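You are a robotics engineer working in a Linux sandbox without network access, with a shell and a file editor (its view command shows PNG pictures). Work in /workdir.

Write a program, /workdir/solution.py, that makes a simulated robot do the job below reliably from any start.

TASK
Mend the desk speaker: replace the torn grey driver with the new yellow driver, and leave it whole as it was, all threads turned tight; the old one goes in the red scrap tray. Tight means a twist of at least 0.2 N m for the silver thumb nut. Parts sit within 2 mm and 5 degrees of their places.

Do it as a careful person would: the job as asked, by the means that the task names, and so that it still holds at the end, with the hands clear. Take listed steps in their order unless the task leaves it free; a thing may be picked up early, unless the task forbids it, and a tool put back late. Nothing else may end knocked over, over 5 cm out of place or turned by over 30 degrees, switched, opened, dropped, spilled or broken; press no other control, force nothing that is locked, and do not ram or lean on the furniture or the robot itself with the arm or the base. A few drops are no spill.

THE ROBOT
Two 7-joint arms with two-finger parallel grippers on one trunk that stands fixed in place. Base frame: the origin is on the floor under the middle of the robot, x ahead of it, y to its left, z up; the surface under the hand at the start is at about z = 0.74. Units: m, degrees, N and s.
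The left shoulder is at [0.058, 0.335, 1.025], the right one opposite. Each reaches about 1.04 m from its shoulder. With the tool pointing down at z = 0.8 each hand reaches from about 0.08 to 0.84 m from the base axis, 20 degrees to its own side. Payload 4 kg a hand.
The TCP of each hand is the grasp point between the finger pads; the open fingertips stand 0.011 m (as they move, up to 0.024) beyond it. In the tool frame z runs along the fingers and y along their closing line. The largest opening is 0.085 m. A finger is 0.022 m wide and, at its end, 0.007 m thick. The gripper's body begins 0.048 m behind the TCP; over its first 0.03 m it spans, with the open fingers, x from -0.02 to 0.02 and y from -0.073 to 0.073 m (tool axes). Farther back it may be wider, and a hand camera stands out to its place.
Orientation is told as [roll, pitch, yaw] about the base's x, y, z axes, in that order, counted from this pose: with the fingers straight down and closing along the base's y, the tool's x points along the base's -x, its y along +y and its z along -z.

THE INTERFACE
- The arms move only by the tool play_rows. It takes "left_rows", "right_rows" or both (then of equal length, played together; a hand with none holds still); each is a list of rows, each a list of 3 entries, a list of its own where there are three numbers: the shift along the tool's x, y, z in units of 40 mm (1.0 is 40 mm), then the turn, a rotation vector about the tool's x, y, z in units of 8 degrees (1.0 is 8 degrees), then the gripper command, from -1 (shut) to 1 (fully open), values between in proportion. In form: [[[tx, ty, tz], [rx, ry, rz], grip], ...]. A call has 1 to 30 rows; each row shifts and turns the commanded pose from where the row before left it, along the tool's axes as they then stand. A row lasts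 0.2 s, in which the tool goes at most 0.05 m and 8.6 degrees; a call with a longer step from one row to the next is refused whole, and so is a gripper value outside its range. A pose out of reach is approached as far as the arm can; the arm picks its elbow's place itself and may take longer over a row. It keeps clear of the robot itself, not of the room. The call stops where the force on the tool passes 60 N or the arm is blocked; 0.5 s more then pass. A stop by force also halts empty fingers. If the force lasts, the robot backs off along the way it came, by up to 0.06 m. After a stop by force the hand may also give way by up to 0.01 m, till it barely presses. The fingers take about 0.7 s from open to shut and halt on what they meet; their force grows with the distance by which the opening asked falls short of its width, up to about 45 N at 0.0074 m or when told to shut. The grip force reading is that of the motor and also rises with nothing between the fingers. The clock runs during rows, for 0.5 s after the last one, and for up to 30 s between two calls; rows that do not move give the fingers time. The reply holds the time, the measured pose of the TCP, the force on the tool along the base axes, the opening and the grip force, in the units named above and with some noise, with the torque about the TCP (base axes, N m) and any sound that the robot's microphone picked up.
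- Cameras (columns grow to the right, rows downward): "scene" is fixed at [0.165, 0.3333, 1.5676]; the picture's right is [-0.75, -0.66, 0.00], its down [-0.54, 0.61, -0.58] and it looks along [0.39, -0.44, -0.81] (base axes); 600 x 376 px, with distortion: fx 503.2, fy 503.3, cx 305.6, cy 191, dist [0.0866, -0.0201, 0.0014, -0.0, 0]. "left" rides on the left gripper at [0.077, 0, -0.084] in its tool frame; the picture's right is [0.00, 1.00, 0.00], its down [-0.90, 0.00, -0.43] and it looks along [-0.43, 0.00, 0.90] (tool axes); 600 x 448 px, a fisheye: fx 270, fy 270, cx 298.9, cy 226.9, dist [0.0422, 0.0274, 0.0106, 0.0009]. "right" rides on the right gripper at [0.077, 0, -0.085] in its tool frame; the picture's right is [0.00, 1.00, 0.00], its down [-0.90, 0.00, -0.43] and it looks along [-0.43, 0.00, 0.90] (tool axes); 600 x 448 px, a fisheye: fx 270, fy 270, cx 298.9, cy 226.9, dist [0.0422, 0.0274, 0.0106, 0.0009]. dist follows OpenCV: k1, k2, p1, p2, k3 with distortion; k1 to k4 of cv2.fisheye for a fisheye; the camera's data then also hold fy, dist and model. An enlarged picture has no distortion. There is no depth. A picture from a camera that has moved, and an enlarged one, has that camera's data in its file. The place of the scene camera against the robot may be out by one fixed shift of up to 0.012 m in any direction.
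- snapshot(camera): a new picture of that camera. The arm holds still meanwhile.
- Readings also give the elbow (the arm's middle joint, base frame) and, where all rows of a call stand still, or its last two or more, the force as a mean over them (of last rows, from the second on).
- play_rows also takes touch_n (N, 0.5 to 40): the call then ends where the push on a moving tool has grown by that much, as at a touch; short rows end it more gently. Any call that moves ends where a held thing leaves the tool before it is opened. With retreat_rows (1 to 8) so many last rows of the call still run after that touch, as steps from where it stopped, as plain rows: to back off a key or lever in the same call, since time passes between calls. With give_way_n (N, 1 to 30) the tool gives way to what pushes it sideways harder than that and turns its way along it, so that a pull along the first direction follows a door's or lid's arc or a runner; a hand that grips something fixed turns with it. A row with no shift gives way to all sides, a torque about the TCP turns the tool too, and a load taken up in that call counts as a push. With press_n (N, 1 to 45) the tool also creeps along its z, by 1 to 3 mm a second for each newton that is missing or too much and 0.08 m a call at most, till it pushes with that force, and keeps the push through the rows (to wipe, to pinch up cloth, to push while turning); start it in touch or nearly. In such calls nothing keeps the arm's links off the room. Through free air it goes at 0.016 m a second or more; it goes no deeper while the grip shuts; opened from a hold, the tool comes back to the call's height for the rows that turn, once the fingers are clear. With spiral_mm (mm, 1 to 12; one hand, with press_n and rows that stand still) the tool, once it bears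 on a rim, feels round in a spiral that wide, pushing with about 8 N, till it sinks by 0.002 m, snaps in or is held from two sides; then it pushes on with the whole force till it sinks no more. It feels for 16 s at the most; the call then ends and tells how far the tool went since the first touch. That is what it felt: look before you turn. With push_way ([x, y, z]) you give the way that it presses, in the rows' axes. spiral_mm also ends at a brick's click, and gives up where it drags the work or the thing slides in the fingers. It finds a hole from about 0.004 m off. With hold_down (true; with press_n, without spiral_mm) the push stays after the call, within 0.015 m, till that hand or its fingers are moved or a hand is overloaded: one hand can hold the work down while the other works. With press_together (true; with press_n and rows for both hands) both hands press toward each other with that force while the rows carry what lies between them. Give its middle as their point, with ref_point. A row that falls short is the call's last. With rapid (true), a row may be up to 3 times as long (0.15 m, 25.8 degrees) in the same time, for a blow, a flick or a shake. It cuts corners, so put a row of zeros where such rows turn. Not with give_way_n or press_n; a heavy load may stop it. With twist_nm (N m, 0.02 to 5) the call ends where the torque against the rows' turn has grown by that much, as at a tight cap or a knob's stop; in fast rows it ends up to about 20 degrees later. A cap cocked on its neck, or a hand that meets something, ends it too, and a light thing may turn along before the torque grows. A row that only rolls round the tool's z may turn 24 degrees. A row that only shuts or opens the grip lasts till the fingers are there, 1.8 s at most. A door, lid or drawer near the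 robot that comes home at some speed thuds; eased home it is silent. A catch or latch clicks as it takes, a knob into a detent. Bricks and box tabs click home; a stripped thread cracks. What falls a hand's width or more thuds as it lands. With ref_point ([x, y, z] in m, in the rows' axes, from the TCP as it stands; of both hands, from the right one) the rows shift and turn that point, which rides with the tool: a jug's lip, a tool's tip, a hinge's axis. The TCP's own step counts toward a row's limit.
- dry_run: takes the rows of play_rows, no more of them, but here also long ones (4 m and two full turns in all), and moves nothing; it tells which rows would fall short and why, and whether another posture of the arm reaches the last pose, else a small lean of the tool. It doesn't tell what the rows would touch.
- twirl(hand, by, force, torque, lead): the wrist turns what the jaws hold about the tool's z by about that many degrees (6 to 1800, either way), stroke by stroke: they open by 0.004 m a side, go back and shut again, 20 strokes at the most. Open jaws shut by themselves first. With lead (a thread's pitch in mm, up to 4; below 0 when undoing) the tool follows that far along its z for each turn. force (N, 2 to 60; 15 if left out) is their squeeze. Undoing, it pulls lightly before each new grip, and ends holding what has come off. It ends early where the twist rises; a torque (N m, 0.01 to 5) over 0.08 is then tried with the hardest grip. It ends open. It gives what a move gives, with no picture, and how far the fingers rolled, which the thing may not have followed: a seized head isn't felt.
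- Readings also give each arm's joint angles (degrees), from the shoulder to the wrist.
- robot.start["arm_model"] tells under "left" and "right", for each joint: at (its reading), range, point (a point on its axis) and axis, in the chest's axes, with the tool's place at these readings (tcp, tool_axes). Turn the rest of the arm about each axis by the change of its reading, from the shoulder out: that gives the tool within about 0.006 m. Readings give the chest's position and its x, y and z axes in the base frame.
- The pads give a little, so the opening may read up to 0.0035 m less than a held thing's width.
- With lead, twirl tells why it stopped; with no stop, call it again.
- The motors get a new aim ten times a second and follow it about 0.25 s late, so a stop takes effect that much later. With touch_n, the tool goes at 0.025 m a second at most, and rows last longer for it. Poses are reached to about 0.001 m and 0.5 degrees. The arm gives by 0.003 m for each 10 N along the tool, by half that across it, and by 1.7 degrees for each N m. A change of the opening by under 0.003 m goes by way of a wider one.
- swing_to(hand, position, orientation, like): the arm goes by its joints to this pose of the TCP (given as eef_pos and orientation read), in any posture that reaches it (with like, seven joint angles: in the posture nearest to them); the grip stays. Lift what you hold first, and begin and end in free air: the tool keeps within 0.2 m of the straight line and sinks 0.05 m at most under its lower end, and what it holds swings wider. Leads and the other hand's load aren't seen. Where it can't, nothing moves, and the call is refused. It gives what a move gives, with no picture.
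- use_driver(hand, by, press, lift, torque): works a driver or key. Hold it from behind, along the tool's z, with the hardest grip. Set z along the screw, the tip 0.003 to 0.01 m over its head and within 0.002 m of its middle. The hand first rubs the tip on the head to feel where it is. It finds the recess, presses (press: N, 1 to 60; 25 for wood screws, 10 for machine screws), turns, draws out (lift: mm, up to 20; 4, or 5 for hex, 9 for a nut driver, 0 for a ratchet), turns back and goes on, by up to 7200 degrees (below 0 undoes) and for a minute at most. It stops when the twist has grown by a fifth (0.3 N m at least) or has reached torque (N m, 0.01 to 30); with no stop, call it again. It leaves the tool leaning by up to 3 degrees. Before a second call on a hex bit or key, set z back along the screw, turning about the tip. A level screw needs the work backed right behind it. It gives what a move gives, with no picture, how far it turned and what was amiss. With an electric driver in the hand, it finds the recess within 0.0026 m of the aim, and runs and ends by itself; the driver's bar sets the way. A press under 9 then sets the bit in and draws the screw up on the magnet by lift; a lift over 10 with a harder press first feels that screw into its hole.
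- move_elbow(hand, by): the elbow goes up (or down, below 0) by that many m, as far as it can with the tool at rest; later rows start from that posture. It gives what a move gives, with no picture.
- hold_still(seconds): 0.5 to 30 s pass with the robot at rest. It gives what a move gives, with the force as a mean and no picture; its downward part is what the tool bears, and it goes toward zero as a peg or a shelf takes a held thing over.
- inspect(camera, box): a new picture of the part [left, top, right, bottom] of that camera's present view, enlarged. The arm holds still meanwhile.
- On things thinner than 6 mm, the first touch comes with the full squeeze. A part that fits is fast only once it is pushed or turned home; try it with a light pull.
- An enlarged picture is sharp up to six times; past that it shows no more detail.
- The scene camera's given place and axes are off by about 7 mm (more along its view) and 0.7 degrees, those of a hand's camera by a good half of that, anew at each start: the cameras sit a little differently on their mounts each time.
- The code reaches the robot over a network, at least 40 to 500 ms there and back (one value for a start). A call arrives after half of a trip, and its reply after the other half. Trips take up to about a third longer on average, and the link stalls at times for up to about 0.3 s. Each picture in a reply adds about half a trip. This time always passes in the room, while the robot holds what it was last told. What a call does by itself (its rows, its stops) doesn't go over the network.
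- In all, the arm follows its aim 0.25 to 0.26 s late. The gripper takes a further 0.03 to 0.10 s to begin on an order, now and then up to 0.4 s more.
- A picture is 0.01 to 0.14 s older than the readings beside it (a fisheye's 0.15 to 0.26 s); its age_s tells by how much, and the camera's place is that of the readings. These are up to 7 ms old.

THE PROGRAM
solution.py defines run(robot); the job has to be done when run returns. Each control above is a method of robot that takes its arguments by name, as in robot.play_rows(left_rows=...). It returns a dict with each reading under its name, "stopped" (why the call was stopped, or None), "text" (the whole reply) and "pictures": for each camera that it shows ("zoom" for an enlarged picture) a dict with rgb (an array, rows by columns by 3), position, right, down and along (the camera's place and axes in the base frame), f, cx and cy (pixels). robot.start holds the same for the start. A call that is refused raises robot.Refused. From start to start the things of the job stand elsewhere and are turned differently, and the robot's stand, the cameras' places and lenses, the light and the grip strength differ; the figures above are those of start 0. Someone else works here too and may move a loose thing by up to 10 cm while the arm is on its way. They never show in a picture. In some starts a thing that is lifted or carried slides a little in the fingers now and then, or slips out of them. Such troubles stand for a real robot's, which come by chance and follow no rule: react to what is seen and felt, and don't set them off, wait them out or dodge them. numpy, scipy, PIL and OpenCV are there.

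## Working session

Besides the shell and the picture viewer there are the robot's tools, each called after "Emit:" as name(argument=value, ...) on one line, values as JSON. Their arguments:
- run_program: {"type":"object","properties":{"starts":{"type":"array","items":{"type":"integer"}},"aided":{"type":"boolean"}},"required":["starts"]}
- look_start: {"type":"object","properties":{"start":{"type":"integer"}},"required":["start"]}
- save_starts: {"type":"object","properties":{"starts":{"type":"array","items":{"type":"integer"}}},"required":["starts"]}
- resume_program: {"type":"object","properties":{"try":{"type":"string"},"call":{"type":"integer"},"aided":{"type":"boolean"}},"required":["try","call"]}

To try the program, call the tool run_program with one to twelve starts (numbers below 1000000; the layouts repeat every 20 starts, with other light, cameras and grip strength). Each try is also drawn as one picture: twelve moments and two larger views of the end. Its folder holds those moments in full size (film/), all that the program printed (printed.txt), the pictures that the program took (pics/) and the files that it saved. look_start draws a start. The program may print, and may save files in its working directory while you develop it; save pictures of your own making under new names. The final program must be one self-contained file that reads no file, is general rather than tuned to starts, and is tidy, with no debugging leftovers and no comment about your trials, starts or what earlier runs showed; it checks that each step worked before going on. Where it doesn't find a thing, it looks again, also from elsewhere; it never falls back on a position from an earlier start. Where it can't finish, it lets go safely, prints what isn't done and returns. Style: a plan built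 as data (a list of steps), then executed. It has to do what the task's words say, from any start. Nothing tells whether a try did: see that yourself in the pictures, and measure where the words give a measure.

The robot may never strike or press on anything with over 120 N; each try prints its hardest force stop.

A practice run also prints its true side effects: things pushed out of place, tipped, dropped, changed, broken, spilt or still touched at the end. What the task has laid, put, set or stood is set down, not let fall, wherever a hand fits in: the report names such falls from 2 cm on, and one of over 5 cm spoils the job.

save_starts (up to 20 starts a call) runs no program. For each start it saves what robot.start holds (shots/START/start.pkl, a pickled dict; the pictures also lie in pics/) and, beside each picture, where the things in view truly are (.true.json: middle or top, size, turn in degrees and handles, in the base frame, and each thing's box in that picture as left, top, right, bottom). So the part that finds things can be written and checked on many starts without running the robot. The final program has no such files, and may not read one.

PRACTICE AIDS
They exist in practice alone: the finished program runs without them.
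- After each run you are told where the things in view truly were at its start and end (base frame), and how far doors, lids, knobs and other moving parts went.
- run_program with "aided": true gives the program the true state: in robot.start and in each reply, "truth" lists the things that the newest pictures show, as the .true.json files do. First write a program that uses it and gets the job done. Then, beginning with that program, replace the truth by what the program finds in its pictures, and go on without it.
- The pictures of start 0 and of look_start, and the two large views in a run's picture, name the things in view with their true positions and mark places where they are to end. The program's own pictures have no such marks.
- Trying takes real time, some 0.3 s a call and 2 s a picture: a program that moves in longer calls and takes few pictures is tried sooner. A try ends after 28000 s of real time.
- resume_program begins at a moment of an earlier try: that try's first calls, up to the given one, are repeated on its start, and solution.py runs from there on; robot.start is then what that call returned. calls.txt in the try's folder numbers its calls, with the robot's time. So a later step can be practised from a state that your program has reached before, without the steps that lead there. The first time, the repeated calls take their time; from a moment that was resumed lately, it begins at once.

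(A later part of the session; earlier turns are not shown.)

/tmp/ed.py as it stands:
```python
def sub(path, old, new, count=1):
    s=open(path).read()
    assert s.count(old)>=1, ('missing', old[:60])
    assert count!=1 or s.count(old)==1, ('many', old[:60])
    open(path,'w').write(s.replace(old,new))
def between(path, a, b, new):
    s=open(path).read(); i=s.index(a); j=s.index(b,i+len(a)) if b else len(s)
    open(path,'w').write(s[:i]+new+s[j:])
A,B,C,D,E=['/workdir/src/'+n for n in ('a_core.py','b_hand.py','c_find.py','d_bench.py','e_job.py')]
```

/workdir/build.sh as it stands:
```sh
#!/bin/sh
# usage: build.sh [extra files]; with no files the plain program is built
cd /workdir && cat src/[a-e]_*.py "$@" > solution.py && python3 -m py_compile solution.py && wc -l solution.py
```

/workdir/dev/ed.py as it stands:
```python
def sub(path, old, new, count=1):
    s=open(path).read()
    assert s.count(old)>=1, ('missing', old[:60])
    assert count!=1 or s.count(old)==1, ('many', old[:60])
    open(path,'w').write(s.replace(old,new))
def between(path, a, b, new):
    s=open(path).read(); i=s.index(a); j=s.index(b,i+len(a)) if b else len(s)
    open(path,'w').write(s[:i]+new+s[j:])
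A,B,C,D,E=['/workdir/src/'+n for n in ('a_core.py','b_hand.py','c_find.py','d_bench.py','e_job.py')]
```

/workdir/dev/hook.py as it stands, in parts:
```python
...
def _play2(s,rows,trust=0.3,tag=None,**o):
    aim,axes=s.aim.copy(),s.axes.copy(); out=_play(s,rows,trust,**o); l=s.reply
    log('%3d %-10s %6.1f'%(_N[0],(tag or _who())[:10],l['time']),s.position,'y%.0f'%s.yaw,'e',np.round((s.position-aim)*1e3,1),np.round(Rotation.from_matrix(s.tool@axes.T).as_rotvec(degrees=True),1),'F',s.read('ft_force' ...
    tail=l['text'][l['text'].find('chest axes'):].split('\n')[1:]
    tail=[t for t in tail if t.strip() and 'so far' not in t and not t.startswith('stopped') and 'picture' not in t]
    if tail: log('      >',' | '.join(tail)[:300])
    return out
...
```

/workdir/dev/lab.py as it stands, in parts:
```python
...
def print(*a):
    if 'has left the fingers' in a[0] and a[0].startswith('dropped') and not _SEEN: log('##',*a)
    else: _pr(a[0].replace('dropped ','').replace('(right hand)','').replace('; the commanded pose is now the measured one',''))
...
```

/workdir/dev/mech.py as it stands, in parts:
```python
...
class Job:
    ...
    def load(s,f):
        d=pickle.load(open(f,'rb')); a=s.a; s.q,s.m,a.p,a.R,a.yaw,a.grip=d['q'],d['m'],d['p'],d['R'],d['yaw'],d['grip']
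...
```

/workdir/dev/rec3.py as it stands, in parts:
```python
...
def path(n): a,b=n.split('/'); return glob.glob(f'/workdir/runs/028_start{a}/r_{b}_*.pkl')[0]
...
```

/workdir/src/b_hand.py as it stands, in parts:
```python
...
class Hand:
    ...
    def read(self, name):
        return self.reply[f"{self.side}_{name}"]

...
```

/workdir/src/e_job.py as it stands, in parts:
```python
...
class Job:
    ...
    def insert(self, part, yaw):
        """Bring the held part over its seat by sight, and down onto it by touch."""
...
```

Emit:
run_program(starts=[241,242,243,244,245,246,247,248,249,250])

```text
start 241: the program ran to its end; ended at 806 s after 359 calls; force stops 0; side effects: none; picture: runs/049_start241/film.png
truly, at the start (base frame, m): wooden speaker cabinet middle [0.435, -0.152, 0.796], turned -135.0 degrees; new yellow driver middle [0.447, -0.336, 0.758], turned -103.0 degrees; black clamp plate middle [0.452, -0.135, 0.82], turned -135.0 degrees; silver grille middle [0.452, -0.135, 0.826], turned -135.0 degrees; red rubber washer middle [0.486, -0.102, 0.835], turned -135.0 degrees; red rubber washer middle [0.419, -0.169, 0.835], turned -135.0 degrees; silver thumb nut middle [0.486, -0.102, 0.847], turned -135.0 degrees; silver thumb nut middle [0.419, -0.169, 0.847], turned -135.0 degrees; torn grey driver middle [0.452, -0.135, 0.8], turned -135.0 degrees; scrap top [0.51, 0.105, 0.744], turned -90.0 degrees; red scrap tray middle [0.51, 0.105, 0.755], turned -90.0 degrees; desk speaker leaflet middle [0.671, -0.181, 0.873], turned -91.0 degrees; press plate middle [0.495, 0.315, 0.757], turned -90.0 degrees; red silicone pad middle [0.325, 0.305, 0.744], turned 0.0 degrees
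truly, at the end (base frame, m): wooden speaker cabinet middle [0.434, -0.156, 0.796], turned -137.0 degrees; new yellow driver middle [0.452, -0.139, 0.8], turned -50.0 degrees; black clamp plate middle [0.451, -0.139, 0.82], turned -137.0 degrees; silver grille middle [0.451, -0.14, 0.826], turned -137.0 degrees; red rubber washer middle [0.486, -0.108, 0.835], turned -139.0 degrees; red rubber washer middle [0.417, -0.172, 0.835], turned -126.0 degrees; silver thumb nut middle [0.486, -0.107, 0.847], turned -3.0 degrees; silver thumb nut middle [0.417, -0.172, 0.847], turned -13.0 degrees; torn grey driver middle [0.51, 0.104, 0.762], turned -146.0 degrees; scrap top [0.51, 0.105, 0.744], turned -90.0 degrees; desk speaker leaflet middle [0.671, -0.181, 0.873], turned -91.0 degrees; yellow buffer middle [0.342, 0.45, 0.746], turned -90.0 degrees; black thumb nut middle [0.282, 0.439, 0.747], turned -90.0 degrees; black thumb nut middle [0.282, 0.501, 0.747], turned -90.0 degrees; yellow buffer middle [0.342, 0.505, 0.746], turned -90.0 degrees; red silicone pad middle [0.325, 0.305, 0.744], turned 0.0 degrees
The speaker is mended.

start 242: the program ran to its end; ended at 911 s after 419 calls; force stops 0; side effects: none; picture: runs/049_start242/film.png
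truly, at the start (base frame, m): wooden speaker cabinet middle [0.449, -0.02, 0.796], turned -101.0 degrees; new yellow driver middle [0.476, -0.258, 0.758], turned -97.0 degrees; black clamp plate middle [0.453, 0.004, 0.82], turned -101.0 degrees; silver grille middle [0.453, 0.004, 0.826], turned -101.0 degrees; red rubber washer middle [0.462, 0.05, 0.835], turned -101.0 degrees; red rubber washer middle [0.445, -0.043, 0.835], turned -101.0 degrees; silver thumb nut middle [0.462, 0.05, 0.847], turned -101.0 degrees; silver thumb nut middle [0.445, -0.043, 0.847], turned -101.0 degrees; torn grey driver middle [0.453, 0.004, 0.8], turned -101.0 degrees; scrap top [0.56, 0.205, 0.744], turned -90.0 degrees; red scrap tray middle [0.56, 0.205, 0.755], turned -90.0 degrees; desk speaker leaflet middle [0.727, -0.121, 0.873], turned -94.0 degrees; press plate middle [0.545, 0.415, 0.757], turned -90.0 degrees; red silicone pad middle [0.375, 0.405, 0.744], turned 0.0 degrees
truly, at the end (base frame, m): wooden speaker cabinet middle [0.449, -0.016, 0.796], turned -102.0 degrees; new yellow driver middle [0.454, 0.008, 0.8], turned -77.0 degrees; black clamp plate middle [0.455, 0.007, 0.82], turned 78.0 degrees; silver grille middle [0.455, 0.007, 0.826], turned -102.0 degrees; red rubber washer middle [0.463, 0.053, 0.835], turned -98.0 degrees; red rubber washer middle [0.443, -0.039, 0.835], turned -88.0 degrees; silver thumb nut middle [0.464, 0.053, 0.847], turned 13.0 degrees; silver thumb nut middle [0.444, -0.039, 0.847], turned 63.0 degrees; torn grey driver middle [0.558, 0.204, 0.762], turned -98.0 degrees; scrap top [0.56, 0.205, 0.744], turned -90.0 degrees; red silicone pad middle [0.375, 0.405, 0.744], turned 0.0 degrees; red scrap tray middle [0.56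, 0.205, 0.755], turned -90.0 degrees; black thumb nut middle [0.332, 0.539, 0.747], turned -90.0 degrees; yellow buffer middle [0.392, 0.55, 0.746], turned -90.0 degrees; desk speaker leaflet middle [0.727, -0.121, 0.873], turned -94.0 degrees; black thumb nut middle [0.332, 0.601, 0.747], turned -90.0 degrees
install new driver: stopped in row 14 (right hand): the held thing left the tool; the commanded pose is now the measured one
install clamp plate: stopped in row 8 (right hand): the held thing left the tool; the commanded pose is now the measured one
The speaker is mended.

start 243: the program ran to its end; ended at 841 s after 352 calls; force stops 0; side effects: none; picture: runs/049_start243/film.png
truly, at the start (base frame, m): wooden speaker cabinet middle [0.49, -0.166, 0.796], turned -91.0 degrees; new yellow driver middle [0.516, -0.3, 0.758], turned -82.0 degrees; black clamp plate middle [0.49, -0.142, 0.82], turned -91.0 degrees; silver grille middle [0.49, -0.142, 0.826], turned -91.0 degrees; red rubber washer middle [0.491, -0.095, 0.835], turned -91.0 degrees; red rubber washer middle [0.489, -0.189, 0.835], turned -91.0 degrees; silver thumb nut middle [0.491, -0.095, 0.847], turned -91.0 degrees; silver thumb nut middle [0.489, -0.189, 0.847], turned -91.0 degrees; torn grey driver middle [0.49, -0.142, 0.8], turned -91.0 degrees; scrap top [0.487, 0.077, 0.744], turned -170.0 degrees; red scrap tray middle [0.487, 0.077, 0.755], turned -170.0 degrees; desk speaker leaflet middle [0.687, -0.079, 0.873], turned -87.0 degrees; press plate middle [0.495, 0.365, 0.757], turned -90.0 degrees; red silicone pad middle [0.325, 0.355, 0.744], turned 0.0 degrees
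truly, at the end (base frame, m): wooden speaker cabinet middle [0.487, -0.161, 0.796], turned -91.0 degrees; new yellow driver middle [0.487, -0.136, 0.8], turned -82.0 degrees; black clamp plate middle [0.487, -0.137, 0.82], turned -91.0 degrees; silver grille middle [0.487, -0.136, 0.826], turned -90.0 degrees; red rubber washer middle [0.488, -0.089, 0.835], turned -85.0 degrees; red rubber washer middle [0.487, -0.184, 0.835], turned -85.0 degrees; silver thumb nut middle [0.488, -0.09, 0.847], turned -135.0 degrees; silver thumb nut middle [0.487, -0.184, 0.847], turned 45.0 degrees; torn grey driver middle [0.487, 0.079, 0.762], turned -92.0 degrees; scrap top [0.487, 0.077, 0.744], turned -170.0 degrees; desk speaker leaflet middle [0.687, -0.079, 0.873], turned -87.0 degrees; red scrap tray middle [0.487, 0.077, 0.755], turned -170.0 degrees; red silicone pad middle [0.325, 0.355, 0.744], turned 0.0 degrees; black thumb nut middle [0.282, 0.489, 0.747], turned -90.0 degrees; yellow buffer middle [0.342, 0.5, 0.746], turned -90.0 degrees; black thumb nut middle [0.282, 0.551, 0.747], turned -90.0 degrees
The speaker is mended.

start 244: the program ran to its end; ended at 833 s after 385 calls; force stops 0; side effects: none; picture: runs/049_start244/film.png
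truly, at the start (base frame, m): wooden speaker cabinet middle [0.438, -0.02, 0.796], turned -68.0 degrees; new yellow driver middle [0.549, -0.202, 0.758], turned -79.0 degrees; black clamp plate middle [0.429, 0.002, 0.82], turned -68.0 degrees; silver grille middle [0.429, 0.002, 0.826], turned -68.0 degrees; red rubber washer middle [0.411, 0.045, 0.835], turned -68.0 degrees; red rubber washer middle [0.446, -0.042, 0.835], turned -68.0 degrees; silver thumb nut middle [0.411, 0.045, 0.847], turned -68.0 degrees; silver thumb nut middle [0.446, -0.042, 0.847], turned -68.0 degrees; torn grey driver middle [0.429, 0.002, 0.8], turned -68.0 degrees; scrap top [0.56, 0.205, 0.744], turned -90.0 degrees; red scrap tray middle [0.56, 0.205, 0.755], turned -90.0 degrees; press plate middle [0.545, 0.415, 0.757], turned -90.0 degrees; red silicone pad middle [0.375, 0.405, 0.744], turned 0.0 degrees; yellow buffer middle [0.392, 0.55, 0.746], turned -90.0 degrees; desk speaker leaflet middle [0.742, 0.012, 0.873], turned -92.0 degrees; black thumb nut middle [0.332, 0.539, 0.747], turned -90.0 degrees
truly, at the end (base frame, m): wooden speaker cabinet middle [0.435, -0.023, 0.796], turned -68.0 degrees; new yellow driver middle [0.427, 0.0, 0.8], turned -78.0 degrees; black clamp plate middle [0.427, 0.0, 0.82], turned -68.0 degrees; silver grille middle [0.427, 0.0, 0.826], turned -68.0 degrees; red rubber washer middle [0.409, 0.043, 0.835], turned -66.0 degrees; red rubber washer middle [0.444, -0.044, 0.835], turned -54.0 degrees; silver thumb nut middle [0.409, 0.043, 0.847], turned 131.0 degrees; silver thumb nut middle [0.444, -0.044, 0.847], turned 60.0 degrees; torn grey driver middle [0.562, 0.205, 0.762], turned -71.0 degrees; scrap top [0.56, 0.205,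 0.744], turned -90.0 degrees; red silicone pad middle [0.375, 0.405, 0.744], turned 0.0 degrees; black thumb nut middle [0.332, 0.539, 0.747], turned -90.0 degrees; yellow buffer middle [0.392, 0.55, 0.746], turned -90.0 degrees; red scrap tray middle [0.56, 0.205, 0.755], turned -90.0 degrees; black thumb nut middle [0.332, 0.601, 0.747], turned -90.0 degrees; yellow buffer middle [0.392, 0.605, 0.746], turned -90.0 degrees
install clamp plate: the cabinet isn't where it was
The speaker is mended.

start 245: the program ran to its end; ended at 910 s after 434 calls; force stops 0; side effects: none; picture: runs/049_start245/film.png
truly, at the start (base frame, m): wooden speaker cabinet middle [0.386, -0.219, 0.796], turned -65.0 degrees; new yellow driver middle [0.512, -0.338, 0.758], turned -90.0 degrees; black clamp plate middle [0.375, -0.197, 0.82], turned -65.0 degrees; silver grille middle [0.375, -0.197, 0.826], turned -65.0 degrees; red rubber washer middle [0.355, -0.155, 0.835], turned -65.0 degrees; red rubber washer middle [0.396, -0.24, 0.835], turned -65.0 degrees; silver thumb nut middle [0.355, -0.155, 0.847], turned -65.0 degrees; silver thumb nut middle [0.396, -0.24, 0.847], turned -65.0 degrees; torn grey driver middle [0.375, -0.197, 0.8], turned -65.0 degrees; scrap top [0.428, 0.063, 0.744], turned 55.0 degrees; red scrap tray middle [0.428, 0.063, 0.755], turned 55.0 degrees; desk speaker leaflet middle [0.668, -0.147, 0.873], turned -88.0 degrees
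truly, at the end (base frame, m): wooden speaker cabinet middle [0.387, -0.217, 0.796], turned -62.0 degrees; new yellow driver middle [0.376, -0.196, 0.8], turned -91.0 degrees; black clamp plate middle [0.376, -0.196, 0.82], turned -61.0 degrees; silver grille middle [0.376, -0.197, 0.826], turned -62.0 degrees; red rubber washer middle [0.354, -0.154, 0.835], turned 24.0 degrees; red rubber washer middle [0.398, -0.238, 0.835], turned -59.0 degrees; silver thumb nut middle [0.354, -0.154, 0.847], turned 142.0 degrees; silver thumb nut middle [0.398, -0.237, 0.847], turned 41.0 degrees; torn grey driver middle [0.429, 0.063, 0.762], turned -64.0 degrees; scrap top [0.428, 0.063, 0.744], turned 55.0 degrees; black thumb nut middle [0.282, 0.489, 0.747], turned -90.0 degrees; red silicone pad middle [0.325, 0.355, 0.744], turned 0.0 degrees; yellow buffer middle [0.342, 0.5, 0.746], turned -90.0 degrees; black thumb nut middle [0.282, 0.551, 0.747], turned -90.0 degrees; yellow buffer middle [0.342, 0.555, 0.746], turned -90.0 degrees; red scrap tray middle [0.428, 0.063, 0.755], turned 55.0 degrees
start nut inner nut: stopped in row 10 (right hand): the arm was blocked; the commanded pose is now the measured one
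start nut inner nut: stopped in row 9 (right hand): the arm was blocked; the commanded pose is now the measured one
start nut inner nut: stopped in row 1 (right hand): the arm was blocked (upper arm on something outside); the commanded pose is now the measured one
run down inner nut: stopped in row 9 (right hand): the arm was blocked; the commanded pose is now the measured one
run down inner nut: stopped in row 1 (right hand): the arm was blocked (upper arm on something outside); the commanded pose is now the measured one
run down inner nut: stopped in row 4 (right hand): the arm was blocked; the commanded pose is now the measured one
start nut outer nut: stopped in row 2 (right hand): the arm was blocked (upper arm on something outside); the commanded pose is now the measured one
The speaker is mended.

start 246: the program ran to its end; ended at 844 s after 362 calls; force stops 0; side effects: none; picture: runs/049_start246/film.png
truly, at the start (base frame, m): wooden speaker cabinet middle [0.45, -0.242, 0.796], turned -116.0 degrees; new yellow driver middle [0.474, -0.384, 0.758], turned -101.0 degrees; black clamp plate middle [0.461, -0.22, 0.82], turned -116.0 degrees; silver grille middle [0.461, -0.22, 0.826], turned -116.0 degrees; red rubber washer middle [0.481, -0.178, 0.835], turned -116.0 degrees; red rubber washer middle [0.44, -0.263, 0.835], turned -116.0 degrees; silver thumb nut middle [0.481, -0.178, 0.847], turned -116.0 degrees; silver thumb nut middle [0.44, -0.263, 0.847], turned -116.0 degrees; torn grey driver middle [0.461, -0.22, 0.8], turned -116.0 degrees; scrap top [0.462, -0.03, 0.744], turned -17.0 degrees; red scrap tray middle [0.462, -0.03, 0.755], turned -17.0 degrees; red silicone pad middle [0.325, 0.255, 0.744],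 turned 0.0 degrees; desk speaker leaflet middle [0.688, -0.155, 0.873], turned -93.0 degrees; press plate middle [0.495, 0.265, 0.757], turned -90.0 degrees
truly, at the end (base frame, m): wooden speaker cabinet middle [0.444, -0.244, 0.796], turned -116.0 degrees; new yellow driver middle [0.455, -0.222, 0.8], turned -131.0 degrees; black clamp plate middle [0.456, -0.222, 0.82], turned -116.0 degrees; silver grille middle [0.455, -0.222, 0.826], turned -116.0 degrees; red rubber washer middle [0.475, -0.18, 0.835], turned -96.0 degrees; red rubber washer middle [0.434, -0.264, 0.835], turned -142.0 degrees; silver thumb nut middle [0.476, -0.18, 0.847], turned 34.0 degrees; silver thumb nut middle [0.434, -0.264, 0.847], turned 145.0 degrees; torn grey driver middle [0.462, -0.028, 0.762], turned 29.0 degrees; scrap top [0.462, -0.03, 0.744], turned -17.0 degrees; desk speaker leaflet middle [0.688, -0.155, 0.873], turned -93.0 degrees; red scrap tray middle [0.462, -0.03, 0.755], turned -17.0 degrees; yellow buffer middle [0.342, 0.4, 0.746], turned -90.0 degrees; yellow buffer middle [0.342, 0.455, 0.746], turned -90.0 degrees; black thumb nut middle [0.282, 0.389, 0.747], turned -90.0 degrees; black thumb nut middle [0.282, 0.451, 0.747], turned -90.0 degrees
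The speaker is mended.

start 247: the program ran to its end; ended at 859 s after 374 calls; force stops 0; side effects: none; picture: runs/049_start247/film.png
truly, at the start (base frame, m): wooden speaker cabinet middle [0.409, -0.09, 0.796], turned -100.0 degrees; new yellow driver middle [0.48, -0.182, 0.758], turned -77.0 degrees; black clamp plate middle [0.413, -0.066, 0.82], turned -100.0 degrees; silver grille middle [0.413, -0.066, 0.826], turned -100.0 degrees; red rubber washer middle [0.422, -0.02, 0.835], turned -100.0 degrees; red rubber washer middle [0.405, -0.113, 0.835], turned -100.0 degrees; silver thumb nut middle [0.422, -0.02, 0.847], turned -100.0 degrees; silver thumb nut middle [0.405, -0.113, 0.847], turned -100.0 degrees; torn grey driver middle [0.413, -0.066, 0.8], turned -100.0 degrees; scrap top [0.431, 0.127, 0.744], turned 103.0 degrees; red scrap tray middle [0.431, 0.127, 0.755], turned 103.0 degrees; desk speaker leaflet middle [0.686, -0.084, 0.873], turned -101.0 degrees; red silicone pad middle [0.375, 0.455, 0.744], turned 0.0 degrees
truly, at the end (base frame, m): wooden speaker cabinet middle [0.406, -0.089, 0.796], turned -102.0 degrees; new yellow driver middle [0.411, -0.067, 0.8], turned -164.0 degrees; black clamp plate middle [0.411, -0.066, 0.82], turned -102.0 degrees; silver grille middle [0.41, -0.066, 0.826], turned -102.0 degrees; red rubber washer middle [0.42, -0.02, 0.835], turned -103.0 degrees; red rubber washer middle [0.401, -0.112, 0.835], turned -82.0 degrees; silver thumb nut middle [0.42, -0.02, 0.847], turned 61.0 degrees; silver thumb nut middle [0.401, -0.112, 0.847], turned -173.0 degrees; torn grey driver middle [0.431, 0.127, 0.762], turned -100.0 degrees; scrap top [0.431, 0.127, 0.744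], turned 103.0 degrees; red scrap tray middle [0.431, 0.127, 0.755], turned 103.0 degrees; red silicone pad middle [0.375, 0.455, 0.744], turned 0.0 degrees; desk speaker leaflet middle [0.686, -0.084, 0.873], turned -101.0 degrees; black thumb nut middle [0.332, 0.589, 0.747], turned -90.0 degrees; yellow buffer middle [0.392, 0.6, 0.746], turned -90.0 degrees; press plate middle [0.545, 0.465, 0.757], turned -90.0 degrees
start nut inner nut: stopped in row 11 (right hand): the arm was blocked (upper arm on something outside); the commanded pose is now the measured one
The speaker is mended.

start 248: the program ran to its end; ended at 237 s after 120 calls; force stops 0; side effects: none; picture: runs/049_start248/film.png
truly, at the start (base frame, m): wooden speaker cabinet middle [0.431, -0.159, 0.796], turned -23.0 degrees; black clamp plate middle [0.408, -0.15, 0.82], turned -23.0 degrees; silver grille middle [0.408, -0.15, 0.826], turned -23.0 degrees; red rubber washer middle [0.365, -0.132, 0.835], turned -23.0 degrees; red rubber washer middle [0.452, -0.168, 0.835], turned -23.0 degrees; silver thumb nut middle [0.365, -0.132, 0.847], turned -23.0 degrees; silver thumb nut middle [0.452, -0.168, 0.847], turned -23.0 degrees; torn grey driver middle [0.408, -0.15, 0.8], turned -23.0 degrees; scrap top [0.423, 0.092, 0.744], turned -76.0 degrees; desk speaker leaflet middle [0.693, -0.075, 0.873], turned -89.0 degrees; red scrap tray middle [0.423, 0.092, 0.755], turned -76.0 degrees
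truly, at the end (base frame, m): wooden speaker cabinet middle [0.431, -0.159, 0.796], turned -23.0 degrees; black clamp plate middle [0.408, -0.15, 0.82], turned -23.0 degrees; silver grille middle [0.408, -0.15, 0.826], turned -23.0 degrees; red rubber washer middle [0.365, -0.132, 0.835], turned -23.0 degrees; red rubber washer middle [0.452, -0.168, 0.835], turned -23.0 degrees; silver thumb nut middle [0.365, -0.132, 0.847], turned -23.0 degrees; silver thumb nut middle [0.452, -0.168, 0.847], turned -23.0 degrees; torn grey driver middle [0.408, -0.15, 0.8], turned -23.0 degrees; scrap top [0.423, 0.092, 0.744], turned -76.0 degrees; red silicone pad middle [0.375, 0.455, 0.744], turned 0.0 degrees; desk speaker leaflet middle [0.693, -0.075, 0.873], turned -89.0 degrees; black thumb nut middle [0.332, 0.589, 0.747], turned -90.0 degrees; yellow buffer middle [0.392, 0.6, 0.746], turned -90.0 degrees; press plate middle [0.545, 0.465, 0.757], turned -90.0 degrees; black thumb nut middle [0.332, 0.651, 0.747], turned -90.0 degrees; yellow buffer middle [0.392, 0.655, 0.746], turned -90.0 degrees
survey: stopped in row 9 (right hand): the arm was blocked (upper arm on something outside); the commanded pose is now the measured one
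survey: stopped in row 2 (right hand): the arm was blocked (upper arm on something outside); the commanded pose is now the measured one
survey: the new driver can't be found
survey: the new driver can't be found
survey: the new driver can't be found
survey: the arm fell short
survey: the arm fell short
survey: the new driver can't be found
survey: the new driver can't be found
survey: the new driver can't be found
Not done: survey; calibrate; unscrew inner nut; unscrew outer nut; remove inner washer; remove outer washer; remove grille; remove clamp plate; scrap old driver; install new driver; install clamp plate; install grille; install inner washer; install outer washer; start nut inner nut; run down inner nut; start nut outer nut; level outer nut and inner nut; tighten outer nut; tighten inner nut; check inner nut; check outer nut; withdraw

start 249: the program ran to its end; ended at 788 s after 370 calls; force stops 0; side effects: none; picture: runs/049_start249/film.png
truly, at the start (base frame, m): wooden speaker cabinet middle [0.391, -0.182, 0.796], turned -130.0 degrees; new yellow driver middle [0.46, -0.327, 0.758], turned -82.0 degrees; black clamp plate middle [0.407, -0.163, 0.82], turned -130.0 degrees; silver grille middle [0.407, -0.163, 0.826], turned -130.0 degrees; red rubber washer middle [0.437, -0.128, 0.835], turned -130.0 degrees; red rubber washer middle [0.376, -0.199, 0.835], turned -130.0 degrees; silver thumb nut middle [0.437, -0.127, 0.847], turned -130.0 degrees; silver thumb nut middle [0.376, -0.199, 0.847], turned -130.0 degrees; torn grey driver middle [0.407, -0.163, 0.8], turned -130.0 degrees; scrap top [0.445, 0.035, 0.744], turned 33.0 degrees; desk speaker leaflet middle [0.673, -0.222, 0.873], turned -94.0 degrees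; red scrap tray middle [0.445, 0.035, 0.755], turned 33.0 degrees
truly, at the end (base frame, m): wooden speaker cabinet middle [0.389, -0.18, 0.796], turned -130.0 degrees; new yellow driver middle [0.404, -0.162, 0.8], turned -83.0 degrees; black clamp plate middle [0.405, -0.162, 0.82], turned -130.0 degrees; silver grille middle [0.404, -0.162, 0.826], turned -130.0 degrees; red rubber washer middle [0.435, -0.126, 0.835], turned -121.0 degrees; red rubber washer middle [0.374, -0.198, 0.835], turned -108.0 degrees; silver thumb nut middle [0.434, -0.126, 0.847], turned -26.0 degrees; silver thumb nut middle [0.374, -0.198, 0.847], turned -4.0 degrees; torn grey driver middle [0.446, 0.035, 0.762], turned -111.0 degrees; scrap top [0.445, 0.035, 0.744], turned 33.0 degrees; desk speaker leaflet middle [0.673, -0.222, 0.873], turned -94.0 degrees; red scrap tray middle [0.445, 0.035, 0.755], turned 33.0 degrees; black thumb nut middle [0.282, 0.439, 0.747], turned -90.0 degrees; yellow buffer middle [0.342, 0.45, 0.746], turned -90.0 degrees; black thumb nut middle [0.282, 0.501, 0.747], turned -90.0 degrees; yellow buffer middle [0.342, 0.505, 0.746], turned -90.0 degrees
The speaker is mended.

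start 250: the program ran to its end; ended at 323 s after 172 calls; force stops 0; side effects: none; picture: runs/049_start250/film.png
truly, at the start (base frame, m): wooden speaker cabinet middle [0.503, -0.314, 0.81], turned -21.0 degrees; black clamp plate middle [0.479, -0.304, 0.83], turned -21.0 degrees; silver grille middle [0.477, -0.304, 0.837], turned -21.0 degrees; red rubber washer middle [0.433, -0.286, 0.839], turned -24.0 degrees; red rubber washer middle [0.519, -0.32, 0.852], turned -19.0 degrees; silver thumb nut middle [0.431, -0.286, 0.85], turned -21.0 degrees; silver thumb nut middle [0.517, -0.32, 0.864], turned -20.0 degrees; torn grey driver middle [0.481, -0.306, 0.81], turned -16.0 degrees; scrap top [0.517, -0.132, 0.744], turned 27.0 degrees; red scrap tray middle [0.517, -0.132, 0.755], turned 27.0 degrees
truly, at the end (base frame, m): wooden speaker cabinet middle [0.461, -0.29, 0.81], turned -14.0 degrees; new yellow driver middle [0.563, -0.299, 0.759], turned -75.0 degrees; black clamp plate middle [0.435, -0.282, 0.83], turned -15.0 degrees; silver grille middle [0.434, -0.282, 0.836], turned -15.0 degrees; red rubber washer middle [0.387, -0.271, 0.839], turned -14.0 degrees; red rubber washer middle [0.477, -0.294, 0.852], turned -16.0 degrees; silver thumb nut middle [0.385, -0.271, 0.85], turned -14.0 degrees; silver thumb nut middle [0.476, -0.293, 0.864], turned -14.0 degrees; torn grey driver middle [0.436, -0.284, 0.81], turned -14.0 degrees; scrap top [0.517, -0.132, 0.744], turned 27.0 degrees; black thumb nut middle [0.382, 0.389, 0.747], turned -90.0 degrees; black thumb nut middle [0.382, 0.451, 0.747], turned -90.0 degrees; yellow buffer middle [0.442, 0.4, 0.746], turned -90.0 degrees; yellow buffer middle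 [0.442, 0.455, 0.746], turned -90.0 degrees; red silicone pad middle [0.425, 0.255, 0.744], turned 0.0 degrees; desk speaker leaflet middle [0.786, -0.224, 0.873], turned -88.0 degrees
survey: the new driver can't be found
survey: the new driver can't be found
survey: the new driver can't be found
survey: the new driver can't be found
survey: the new driver can't be found
survey: the new driver can't be found
survey: the new driver can't be found
survey: the new driver can't be found
survey: the new driver can't be found
survey: the new driver can't be found
Not done: survey; calibrate; unscrew inner nut; unscrew outer nut; remove inner washer; remove outer washer; remove grille; remove clamp plate; scrap old driver; install new driver; install clamp plate; install grille; install inner washer; install outer washer; start nut inner nut; run down inner nut; start nut outer nut; level outer nut and inner nut; tighten outer nut; tighten inner nut; check inner nut; check outer nut; withdraw
```

View /workdir/runs/049_start245/film.png

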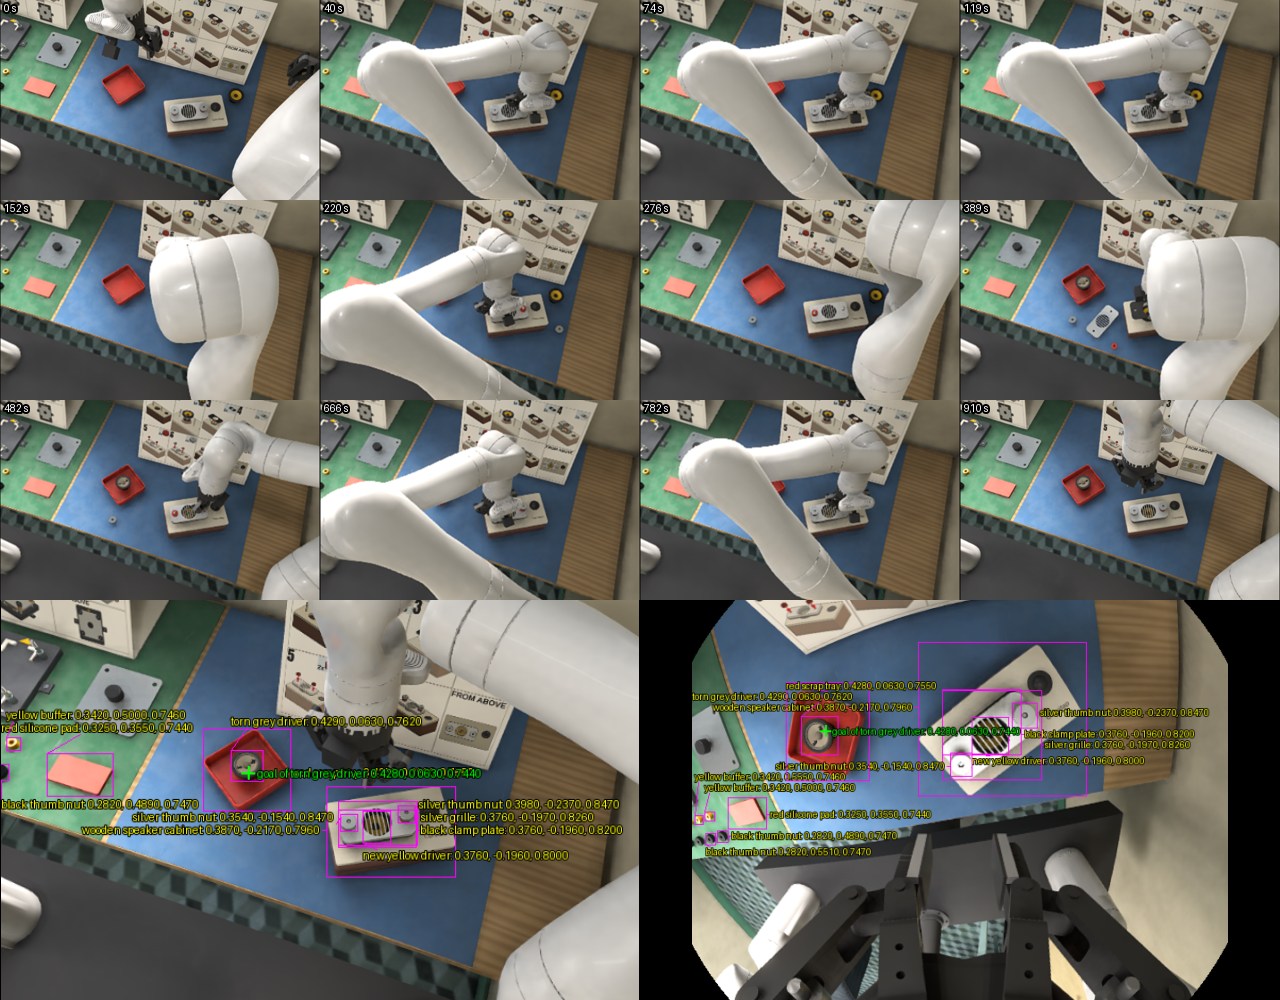

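```bash
cd /workdir; ls runs/049_start245 runs/049_start245/film; ls runs/049_start245/pics | head -5; grep -n -i "block" runs/049_start245/calls.txt | cut -c1-250 | head; head -5 runs/049_start245/calls.txt | cut -c1-250; for s in 241 242 243 244 245 246 247 248 249 250; do python3 -c "
import json,glob
f=glob.glob('runs/049_start$s/pics/*scene.json')
print($s, f and json.load(open(f[0])).get('position'))"; done; grep -l "upper arm\|on something outside" runs/*/log.txt runs/*/printed.txt
```

```text
runs/049_start245:
calls.txt
film
film.png
pics
printed.txt
solution.py

runs/049_start245/film:
00_0s.png
01_40s.png
02_74s.png
03_119s.png
04_152s.png
05_220s.png
06_276s.png
07_389s.png
08_482s.png
09_666s.png
10_782s.png
11_910s.png
000_left.json
000_left.png
000_right.json
000_right.png
000_scene.json
1 3.5 s play_rows
2 8.8 s play_rows
3 9.0 s snapshot
4 11.2 s play_rows
5 11.4 s inspect
241 [-0.0122, 0.3454, 1.4185]
242 [0.2131, 0.1467, 1.6757]
243 [0.1918, 0.4881, 1.3259]
244 [-0.1001, 0.8226, 1.5547]
245 [0.0426, -0.2152, 1.6573]
246 [0.2097, -0.1067, 1.6497]
247 [0.1601, -0.0532, 1.6313]
248 [0.1988, -0.1383, 1.669]
249 [-0.0405, 0.2939, 1.405]
250 [-0.1988, 0.2876, 1.6468]
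runs/028_start12/log.txt
runs/030_start0/log.txt
runs/004_start7/printed.txt
runs/007_start0/printed.txt
runs/028_start12/printed.txt
runs/030_start0/printed.txt
runs/049_start245/printed.txt
runs/049_start247/printed.txt
runs/049_start248/printed.txt
```

```bash
cd /workdir; python3 - <<'E'
import sys; sys.path.insert(0,'dev')
from ed import *
sub('dev/hook.py',"""'j7',s.read('joint angles')[6],'el',s.read('elbow')[1],""","""'J',np.round(s.read('joint angles')).astype(int).tolist(),'el',np.round(s.read('elbow'),2).tolist(),""")
E
./build.sh dev/hook.py; diff <(sed -n '/def take_posture/,/def holds/p' bak/src_036/e_job.py) <(sed -n '/def take_posture/,/def holds/p' src/e_job.py); diff bak/src_036/b_hand.py src/b_hand.py; grep -h -B3 "on something outside" runs/028_start12/log.txt runs/030_start0/log.txt | cut -c1-260 | head -30; python3 -c "
import pickle
d=pickle.load(open('shots/5/start.pkl','rb')); import pprint; pprint.pprint(d['arm_model']['right'],width=200,compact=True)"
```

```text
1812 solution.py
5,8c5,6
<             hand.play(hand.line(z=HOME[2], lean=0, tilt=0))
<             hand.reply = self.robot.swing_to(hand="right", position=list(HOME), orientation=[0, 0, 150],
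<                                              like=[10, 35, 0, 65, 0, 80, -40])
<             hand.follow(1.0)
---
>             hand.play(hand.line(z=HOME[2], lean=0, tilt=0, cant=0))
>             hand.swing(HOME, -210, (10, 35, 0, 65, 0, 80, -40))
14,16c12,16
<         cruise = CRUISE + (self.held.drop if self.held else 0.024)
<         if hand.aim[2] < cruise - 0.002 or hand.tilt:
<             rows += hand.line(z=cruise, lean=lean_for(hand.aim, cruise), tilt=0, step=0.035)
---
>         cruise = CRUISE + (self.hang if self.held else 0.024)
>         if hand.tilt or hand.cant:
>             rows += hand.line(z=max(hand.aim[2], cruise), step=0.02)
>         if hand.aim[2] < cruise - 0.002 or rows:
>             rows += hand.line(z=cruise, lean=lean_for(hand.aim, cruise), tilt=0, cant=0, step=0.035)
5,7c5,7
< def attitude(xy, yaw, lean, tilt):
<     """The tool's axes at a yaw, leaning away from the shoulder, and tilted about the fingers' closing line."""
<     return turned(bearing(xy), -lean) @ turned(yaw - bearing(xy), tilt) @ TOOL_DOWN
---
> def attitude(xy, yaw, lean, tilt, cant):
>     """The tool's axes at a yaw: leaning away from the shoulder, tilted about the closing line and canted along it."""
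>     return turned(bearing(xy), -lean) @ turned(yaw - bearing(xy), tilt, cant) @ TOOL_DOWN
22c22
<         self.yaw, self.lean, self.tilt = self.measured_yaw(), 0.0, 0.0
---
>         self.yaw, self.lean, self.tilt, self.cant = self.measured_yaw(), 0.0, 0.0, 0.0
40c40
<         """The yaw with its whole turns, which the last wrist joint tells."""
---
>         """The right hand's yaw with its whole turns, which the last wrist joint tells."""
56c56
<     def line(self, xy=None, z=None, yaw=None, lean=None, tilt=None, step=0.045):
---
>     def line(self, xy=None, z=None, yaw=None, lean=None, tilt=None, cant=None, step=0.045):
58,59c58,59
<         start = np.array([*self.aim, self.yaw, self.lean, self.tilt])
<         wanted = [*(self.aim[:2] if xy is None else xy[:2]), z, yaw, lean, tilt]
---
>         start = np.array([*self.aim, self.yaw, self.lean, self.tilt, self.cant])
>         wanted = [*(self.aim[:2] if xy is None else xy[:2]), z, yaw, lean, tilt, cant]
64c64
<         self.yaw, self.lean, self.tilt = end[3:]
---
>         self.yaw, self.lean, self.tilt, self.cant = end[3:]
93a94,100
>     def swing(self, position, yaw, posture):
>         """Go by the joints to an upright pose, in the posture nearest to the given one."""
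>         self.reply = self.robot.swing_to(hand=self.side, position=list(position), orientation=[0, 0, nearest(yaw, 0)],
>                                          like=list(posture))
>         self.aim, self.axes = self.position, self.tool
>         self.yaw, self.lean, self.tilt, self.cant = yaw, 0.0, 0.0, 0.0
> 
99c106
<         if trust == 1.0:
---
>         if trust == 1.0 and self.side == "right":
210 travel      534.7 [ 0.603  -0.3299  0.8959] y-255 e [-1.1  0.6 -0.1] [ 0.1 -0.1 -0.1] F [0.4, 0.5, 0.1] T 0.02 g 0.0852 0.0 j7 -76.4 el -0.346  
      view 211_hunt lens [ 0.5 -0.7 -0.3]
      RECOG 211_hunt new driver [  0.6319  -0.294    0.7675   0.     -68.6    311.3924] share 0.30 [(0, -32, np.float64(0.14), np.float64(0.16)), (-68, -17, np.float64(0.3), np.float64(0.47)), (-180, -46, np.float64(0.16), np.float64(0.18))] true [0.393, -0.29
212 travel      539.4 [ 0.6626 -0.4142  0.9212] y-251 e [-57.1  17.   25.2] [2.1 4.4 2.8] F [-3.4, 2.5, 4.6] T 0.09 g 0.0854 0.1 j7 -62.9 el -0.3909 STOP  the arm was blocked (hand on something outside); the comman 
      > stops so far: 1
## dropped new driver: stopped in row 6 (right hand): the arm was blocked (hand on something outside); the commanded pose is now the measured one
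--
 36 travel       56.2 [ 0.4669 -0.2886  0.8966] y-300 e [-1.8 -0.9  0.6] [ 0.   0.  -0.2] F [0.5, 1.1, -0.2] T -0.01 g 0.0471 0.0 j7 -88.5 el -0.1488  
 37 take_falle   61.5 [ 0.4682 -0.287   0.7843] y-300 e [ 0.   1.  -1.2] [-0.3  0.1  0. ] F [-0.1, 0.4, 0.7] T -0.02 g 0.0471 0.1 j7 -26.2 el -0.2795  
 38 lift         63.1 [ 0.4684 -0.2872  0.7847] y-300 e [ 0.2  0.5 -0.5] [-0.2  0.  -0. ] F [0.5, 0.3, -0.1] T 0.0 g 0.0401 44.1 j7 -26.3 el -0.2795  
 39 travel       66.8 [ 0.469  -0.2812  0.787 ] y-299 e [  79.  -251.2  -15.5] [ 83.9  15.1 -65. ] F [1.7, 6.7, 2.5] T -0.13 g 0.0401 44.5 j7 -49.1 el -0.4842 STOP  the arm was blocked (upper arm on something outside); the c 
      > hardest press of base, trunk or arm so far: 46 N
## dropped new driver: stopped in row 1 (right hand): the arm was blocked (upper arm on something outside); the commanded pose is now the measured one
{'at': [35.26, 18.32, 60.07, 87.75, -15.93, 83.13, -154.53],
 'axis': [[0.0, 0.0, 1.0], [-0.5772, 0.8166, 0.0], [-0.2567, -0.1814, -0.9493], [0.3838, 0.8823, -0.2724], [-0.8964, 0.4268, 0.1194], [0.4299, 0.9029, 0.0], [-0.0003, 0.0001, 1.0]],
 'point': [[0.06, -0.33, -0.1284], [0.0631, -0.3344, 0.0], [0.1208, -0.3014, 0.1997], [0.1772, -0.2576, 0.3977], [0.3665, -0.341, 0.3711], [0.4616, -0.386, 0.3584], [0.4617, -0.3859, 0.191]],
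 'range': [[-175.0, 175.0], [-126.0, 126.0], [-175.0, 175.0], [2.0, 145.0], [-175.0, 175.0], [-117.0, 117.0], [-175.0, 175.0]],
 'slides': [False, False, False, False, False, False, False],
 'tcp': [0.4617, -0.3859, 0.0489],
 'tool_axes': [[-1.0, -0.0001, -0.0003], [-0.0001, 1.0, -0.0001], [0.0003, -0.0001, -1.0]]}
```

Emit:
run_program(starts=[245,247], aided=true)

```text
start 245: the program ran to its end; ended at 903 s after 412 calls; force stops 0; side effects: none; picture: runs/050_start245/film.png
truly, at the start (base frame, m): wooden speaker cabinet middle [0.386, -0.219, 0.796], turned -65.0 degrees; new yellow driver middle [0.512, -0.338, 0.758], turned -90.0 degrees; black clamp plate middle [0.375, -0.197, 0.82], turned -65.0 degrees; silver grille middle [0.375, -0.197, 0.826], turned -65.0 degrees; red rubber washer middle [0.355, -0.155, 0.835], turned -65.0 degrees; red rubber washer middle [0.396, -0.24, 0.835], turned -65.0 degrees; silver thumb nut middle [0.355, -0.155, 0.847], turned -65.0 degrees; silver thumb nut middle [0.396, -0.24, 0.847], turned -65.0 degrees; torn grey driver middle [0.375, -0.197, 0.8], turned -65.0 degrees; scrap top [0.428, 0.063, 0.744], turned 55.0 degrees; red scrap tray middle [0.428, 0.063, 0.755], turned 55.0 degrees; desk speaker leaflet middle [0.668, -0.147, 0.873], turned -88.0 degrees
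truly, at the end (base frame, m): wooden speaker cabinet middle [0.385, -0.22, 0.796], turned -64.0 degrees; new yellow driver middle [0.374, -0.199, 0.8], turned -94.0 degrees; black clamp plate middle [0.374, -0.199, 0.82], turned -64.0 degrees; silver grille middle [0.374, -0.199, 0.826], turned -64.0 degrees; red rubber washer middle [0.353, -0.155, 0.835], turned -62.0 degrees; red rubber washer middle [0.395, -0.241, 0.835], turned -107.0 degrees; silver thumb nut middle [0.353, -0.156, 0.847], turned 144.0 degrees; silver thumb nut middle [0.395, -0.24, 0.847], turned 48.0 degrees; torn grey driver middle [0.428, 0.063, 0.762], turned -63.0 degrees; scrap top [0.428, 0.063, 0.744], turned 55.0 degrees; black thumb nut middle [0.282, 0.489, 0.747], turned -90.0 degrees; red silicone pad middle [0.325, 0.355, 0.744], turned 0.0 degrees; yellow buffer middle [0.342, 0.5, 0.746], turned -90.0 degrees; black thumb nut middle [0.282, 0.551, 0.747], turned -90.0 degrees; yellow buffer middle [0.342, 0.555, 0.746], turned -90.0 degrees; red scrap tray middle [0.428, 0.063, 0.755], turned 55.0 degrees
413 install grille: stopped in row 11 (right hand): the held thing left the tool; the commanded pose is now the measured one
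586 run down inner nut: stopped in row 9 (right hand): the arm was blocked; the commanded pose is now the measured one
595 run down inner nut: the fingers met something over the inner nut
605 run down inner nut: the fingers met something over the inner nut
616 run down inner nut: the fingers met something over the inner nut
903 The speaker is mended.

start 247: the program ran to its end; ended at 894 s after 380 calls; force stops 0; side effects: none; picture: runs/050_start247/film.png
truly, at the start (base frame, m): wooden speaker cabinet middle [0.409, -0.09, 0.796], turned -100.0 degrees; new yellow driver middle [0.48, -0.182, 0.758], turned -77.0 degrees; black clamp plate middle [0.413, -0.066, 0.82], turned -100.0 degrees; silver grille middle [0.413, -0.066, 0.826], turned -100.0 degrees; red rubber washer middle [0.422, -0.02, 0.835], turned -100.0 degrees; red rubber washer middle [0.405, -0.113, 0.835], turned -100.0 degrees; silver thumb nut middle [0.422, -0.02, 0.847], turned -100.0 degrees; silver thumb nut middle [0.405, -0.113, 0.847], turned -100.0 degrees; torn grey driver middle [0.413, -0.066, 0.8], turned -100.0 degrees; scrap top [0.431, 0.127, 0.744], turned 103.0 degrees; red scrap tray middle [0.431, 0.127, 0.755], turned 103.0 degrees; desk speaker leaflet middle [0.686, -0.084, 0.873], turned -101.0 degrees; red silicone pad middle [0.375, 0.455, 0.744], turned 0.0 degrees
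truly, at the end (base frame, m): wooden speaker cabinet middle [0.41, -0.089, 0.796], turned -99.0 degrees; new yellow driver middle [0.414, -0.066, 0.8], turned -162.0 degrees; black clamp plate middle [0.414, -0.066, 0.82], turned -99.0 degrees; silver grille middle [0.414, -0.065, 0.826], turned -99.0 degrees; red rubber washer middle [0.421, -0.019, 0.835], turned -146.0 degrees; red rubber washer middle [0.407, -0.112, 0.835], turned -77.0 degrees; silver thumb nut middle [0.421, -0.019, 0.847], turned -61.0 degrees; silver thumb nut middle [0.407, -0.111, 0.847], turned -179.0 degrees; torn grey driver middle [0.431, 0.129, 0.762], turned -99.0 degrees; scrap top [0.431, 0.127, 0.744], turned 103.0 degrees; red scrap tray middle [0.431, 0.127, 0.755], turned 103.0 degrees; red silicone pad middle [0.375, 0.455, 0.744], turned 0.0 degrees; desk speaker leaflet middle [0.686, -0.084, 0.873], turned -101.0 degrees; black thumb nut middle [0.332, 0.589, 0.747], turned -90.0 degrees; yellow buffer middle [0.392, 0.6, 0.746], turned -90.0 degrees; press plate middle [0.545, 0.465, 0.757], turned -90.0 degrees
502 start nut inner nut: stopped in row 11 (right hand): the arm was blocked (upper arm on something outside); the commanded pose is now the measured one
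894 The speaker is mended.
```

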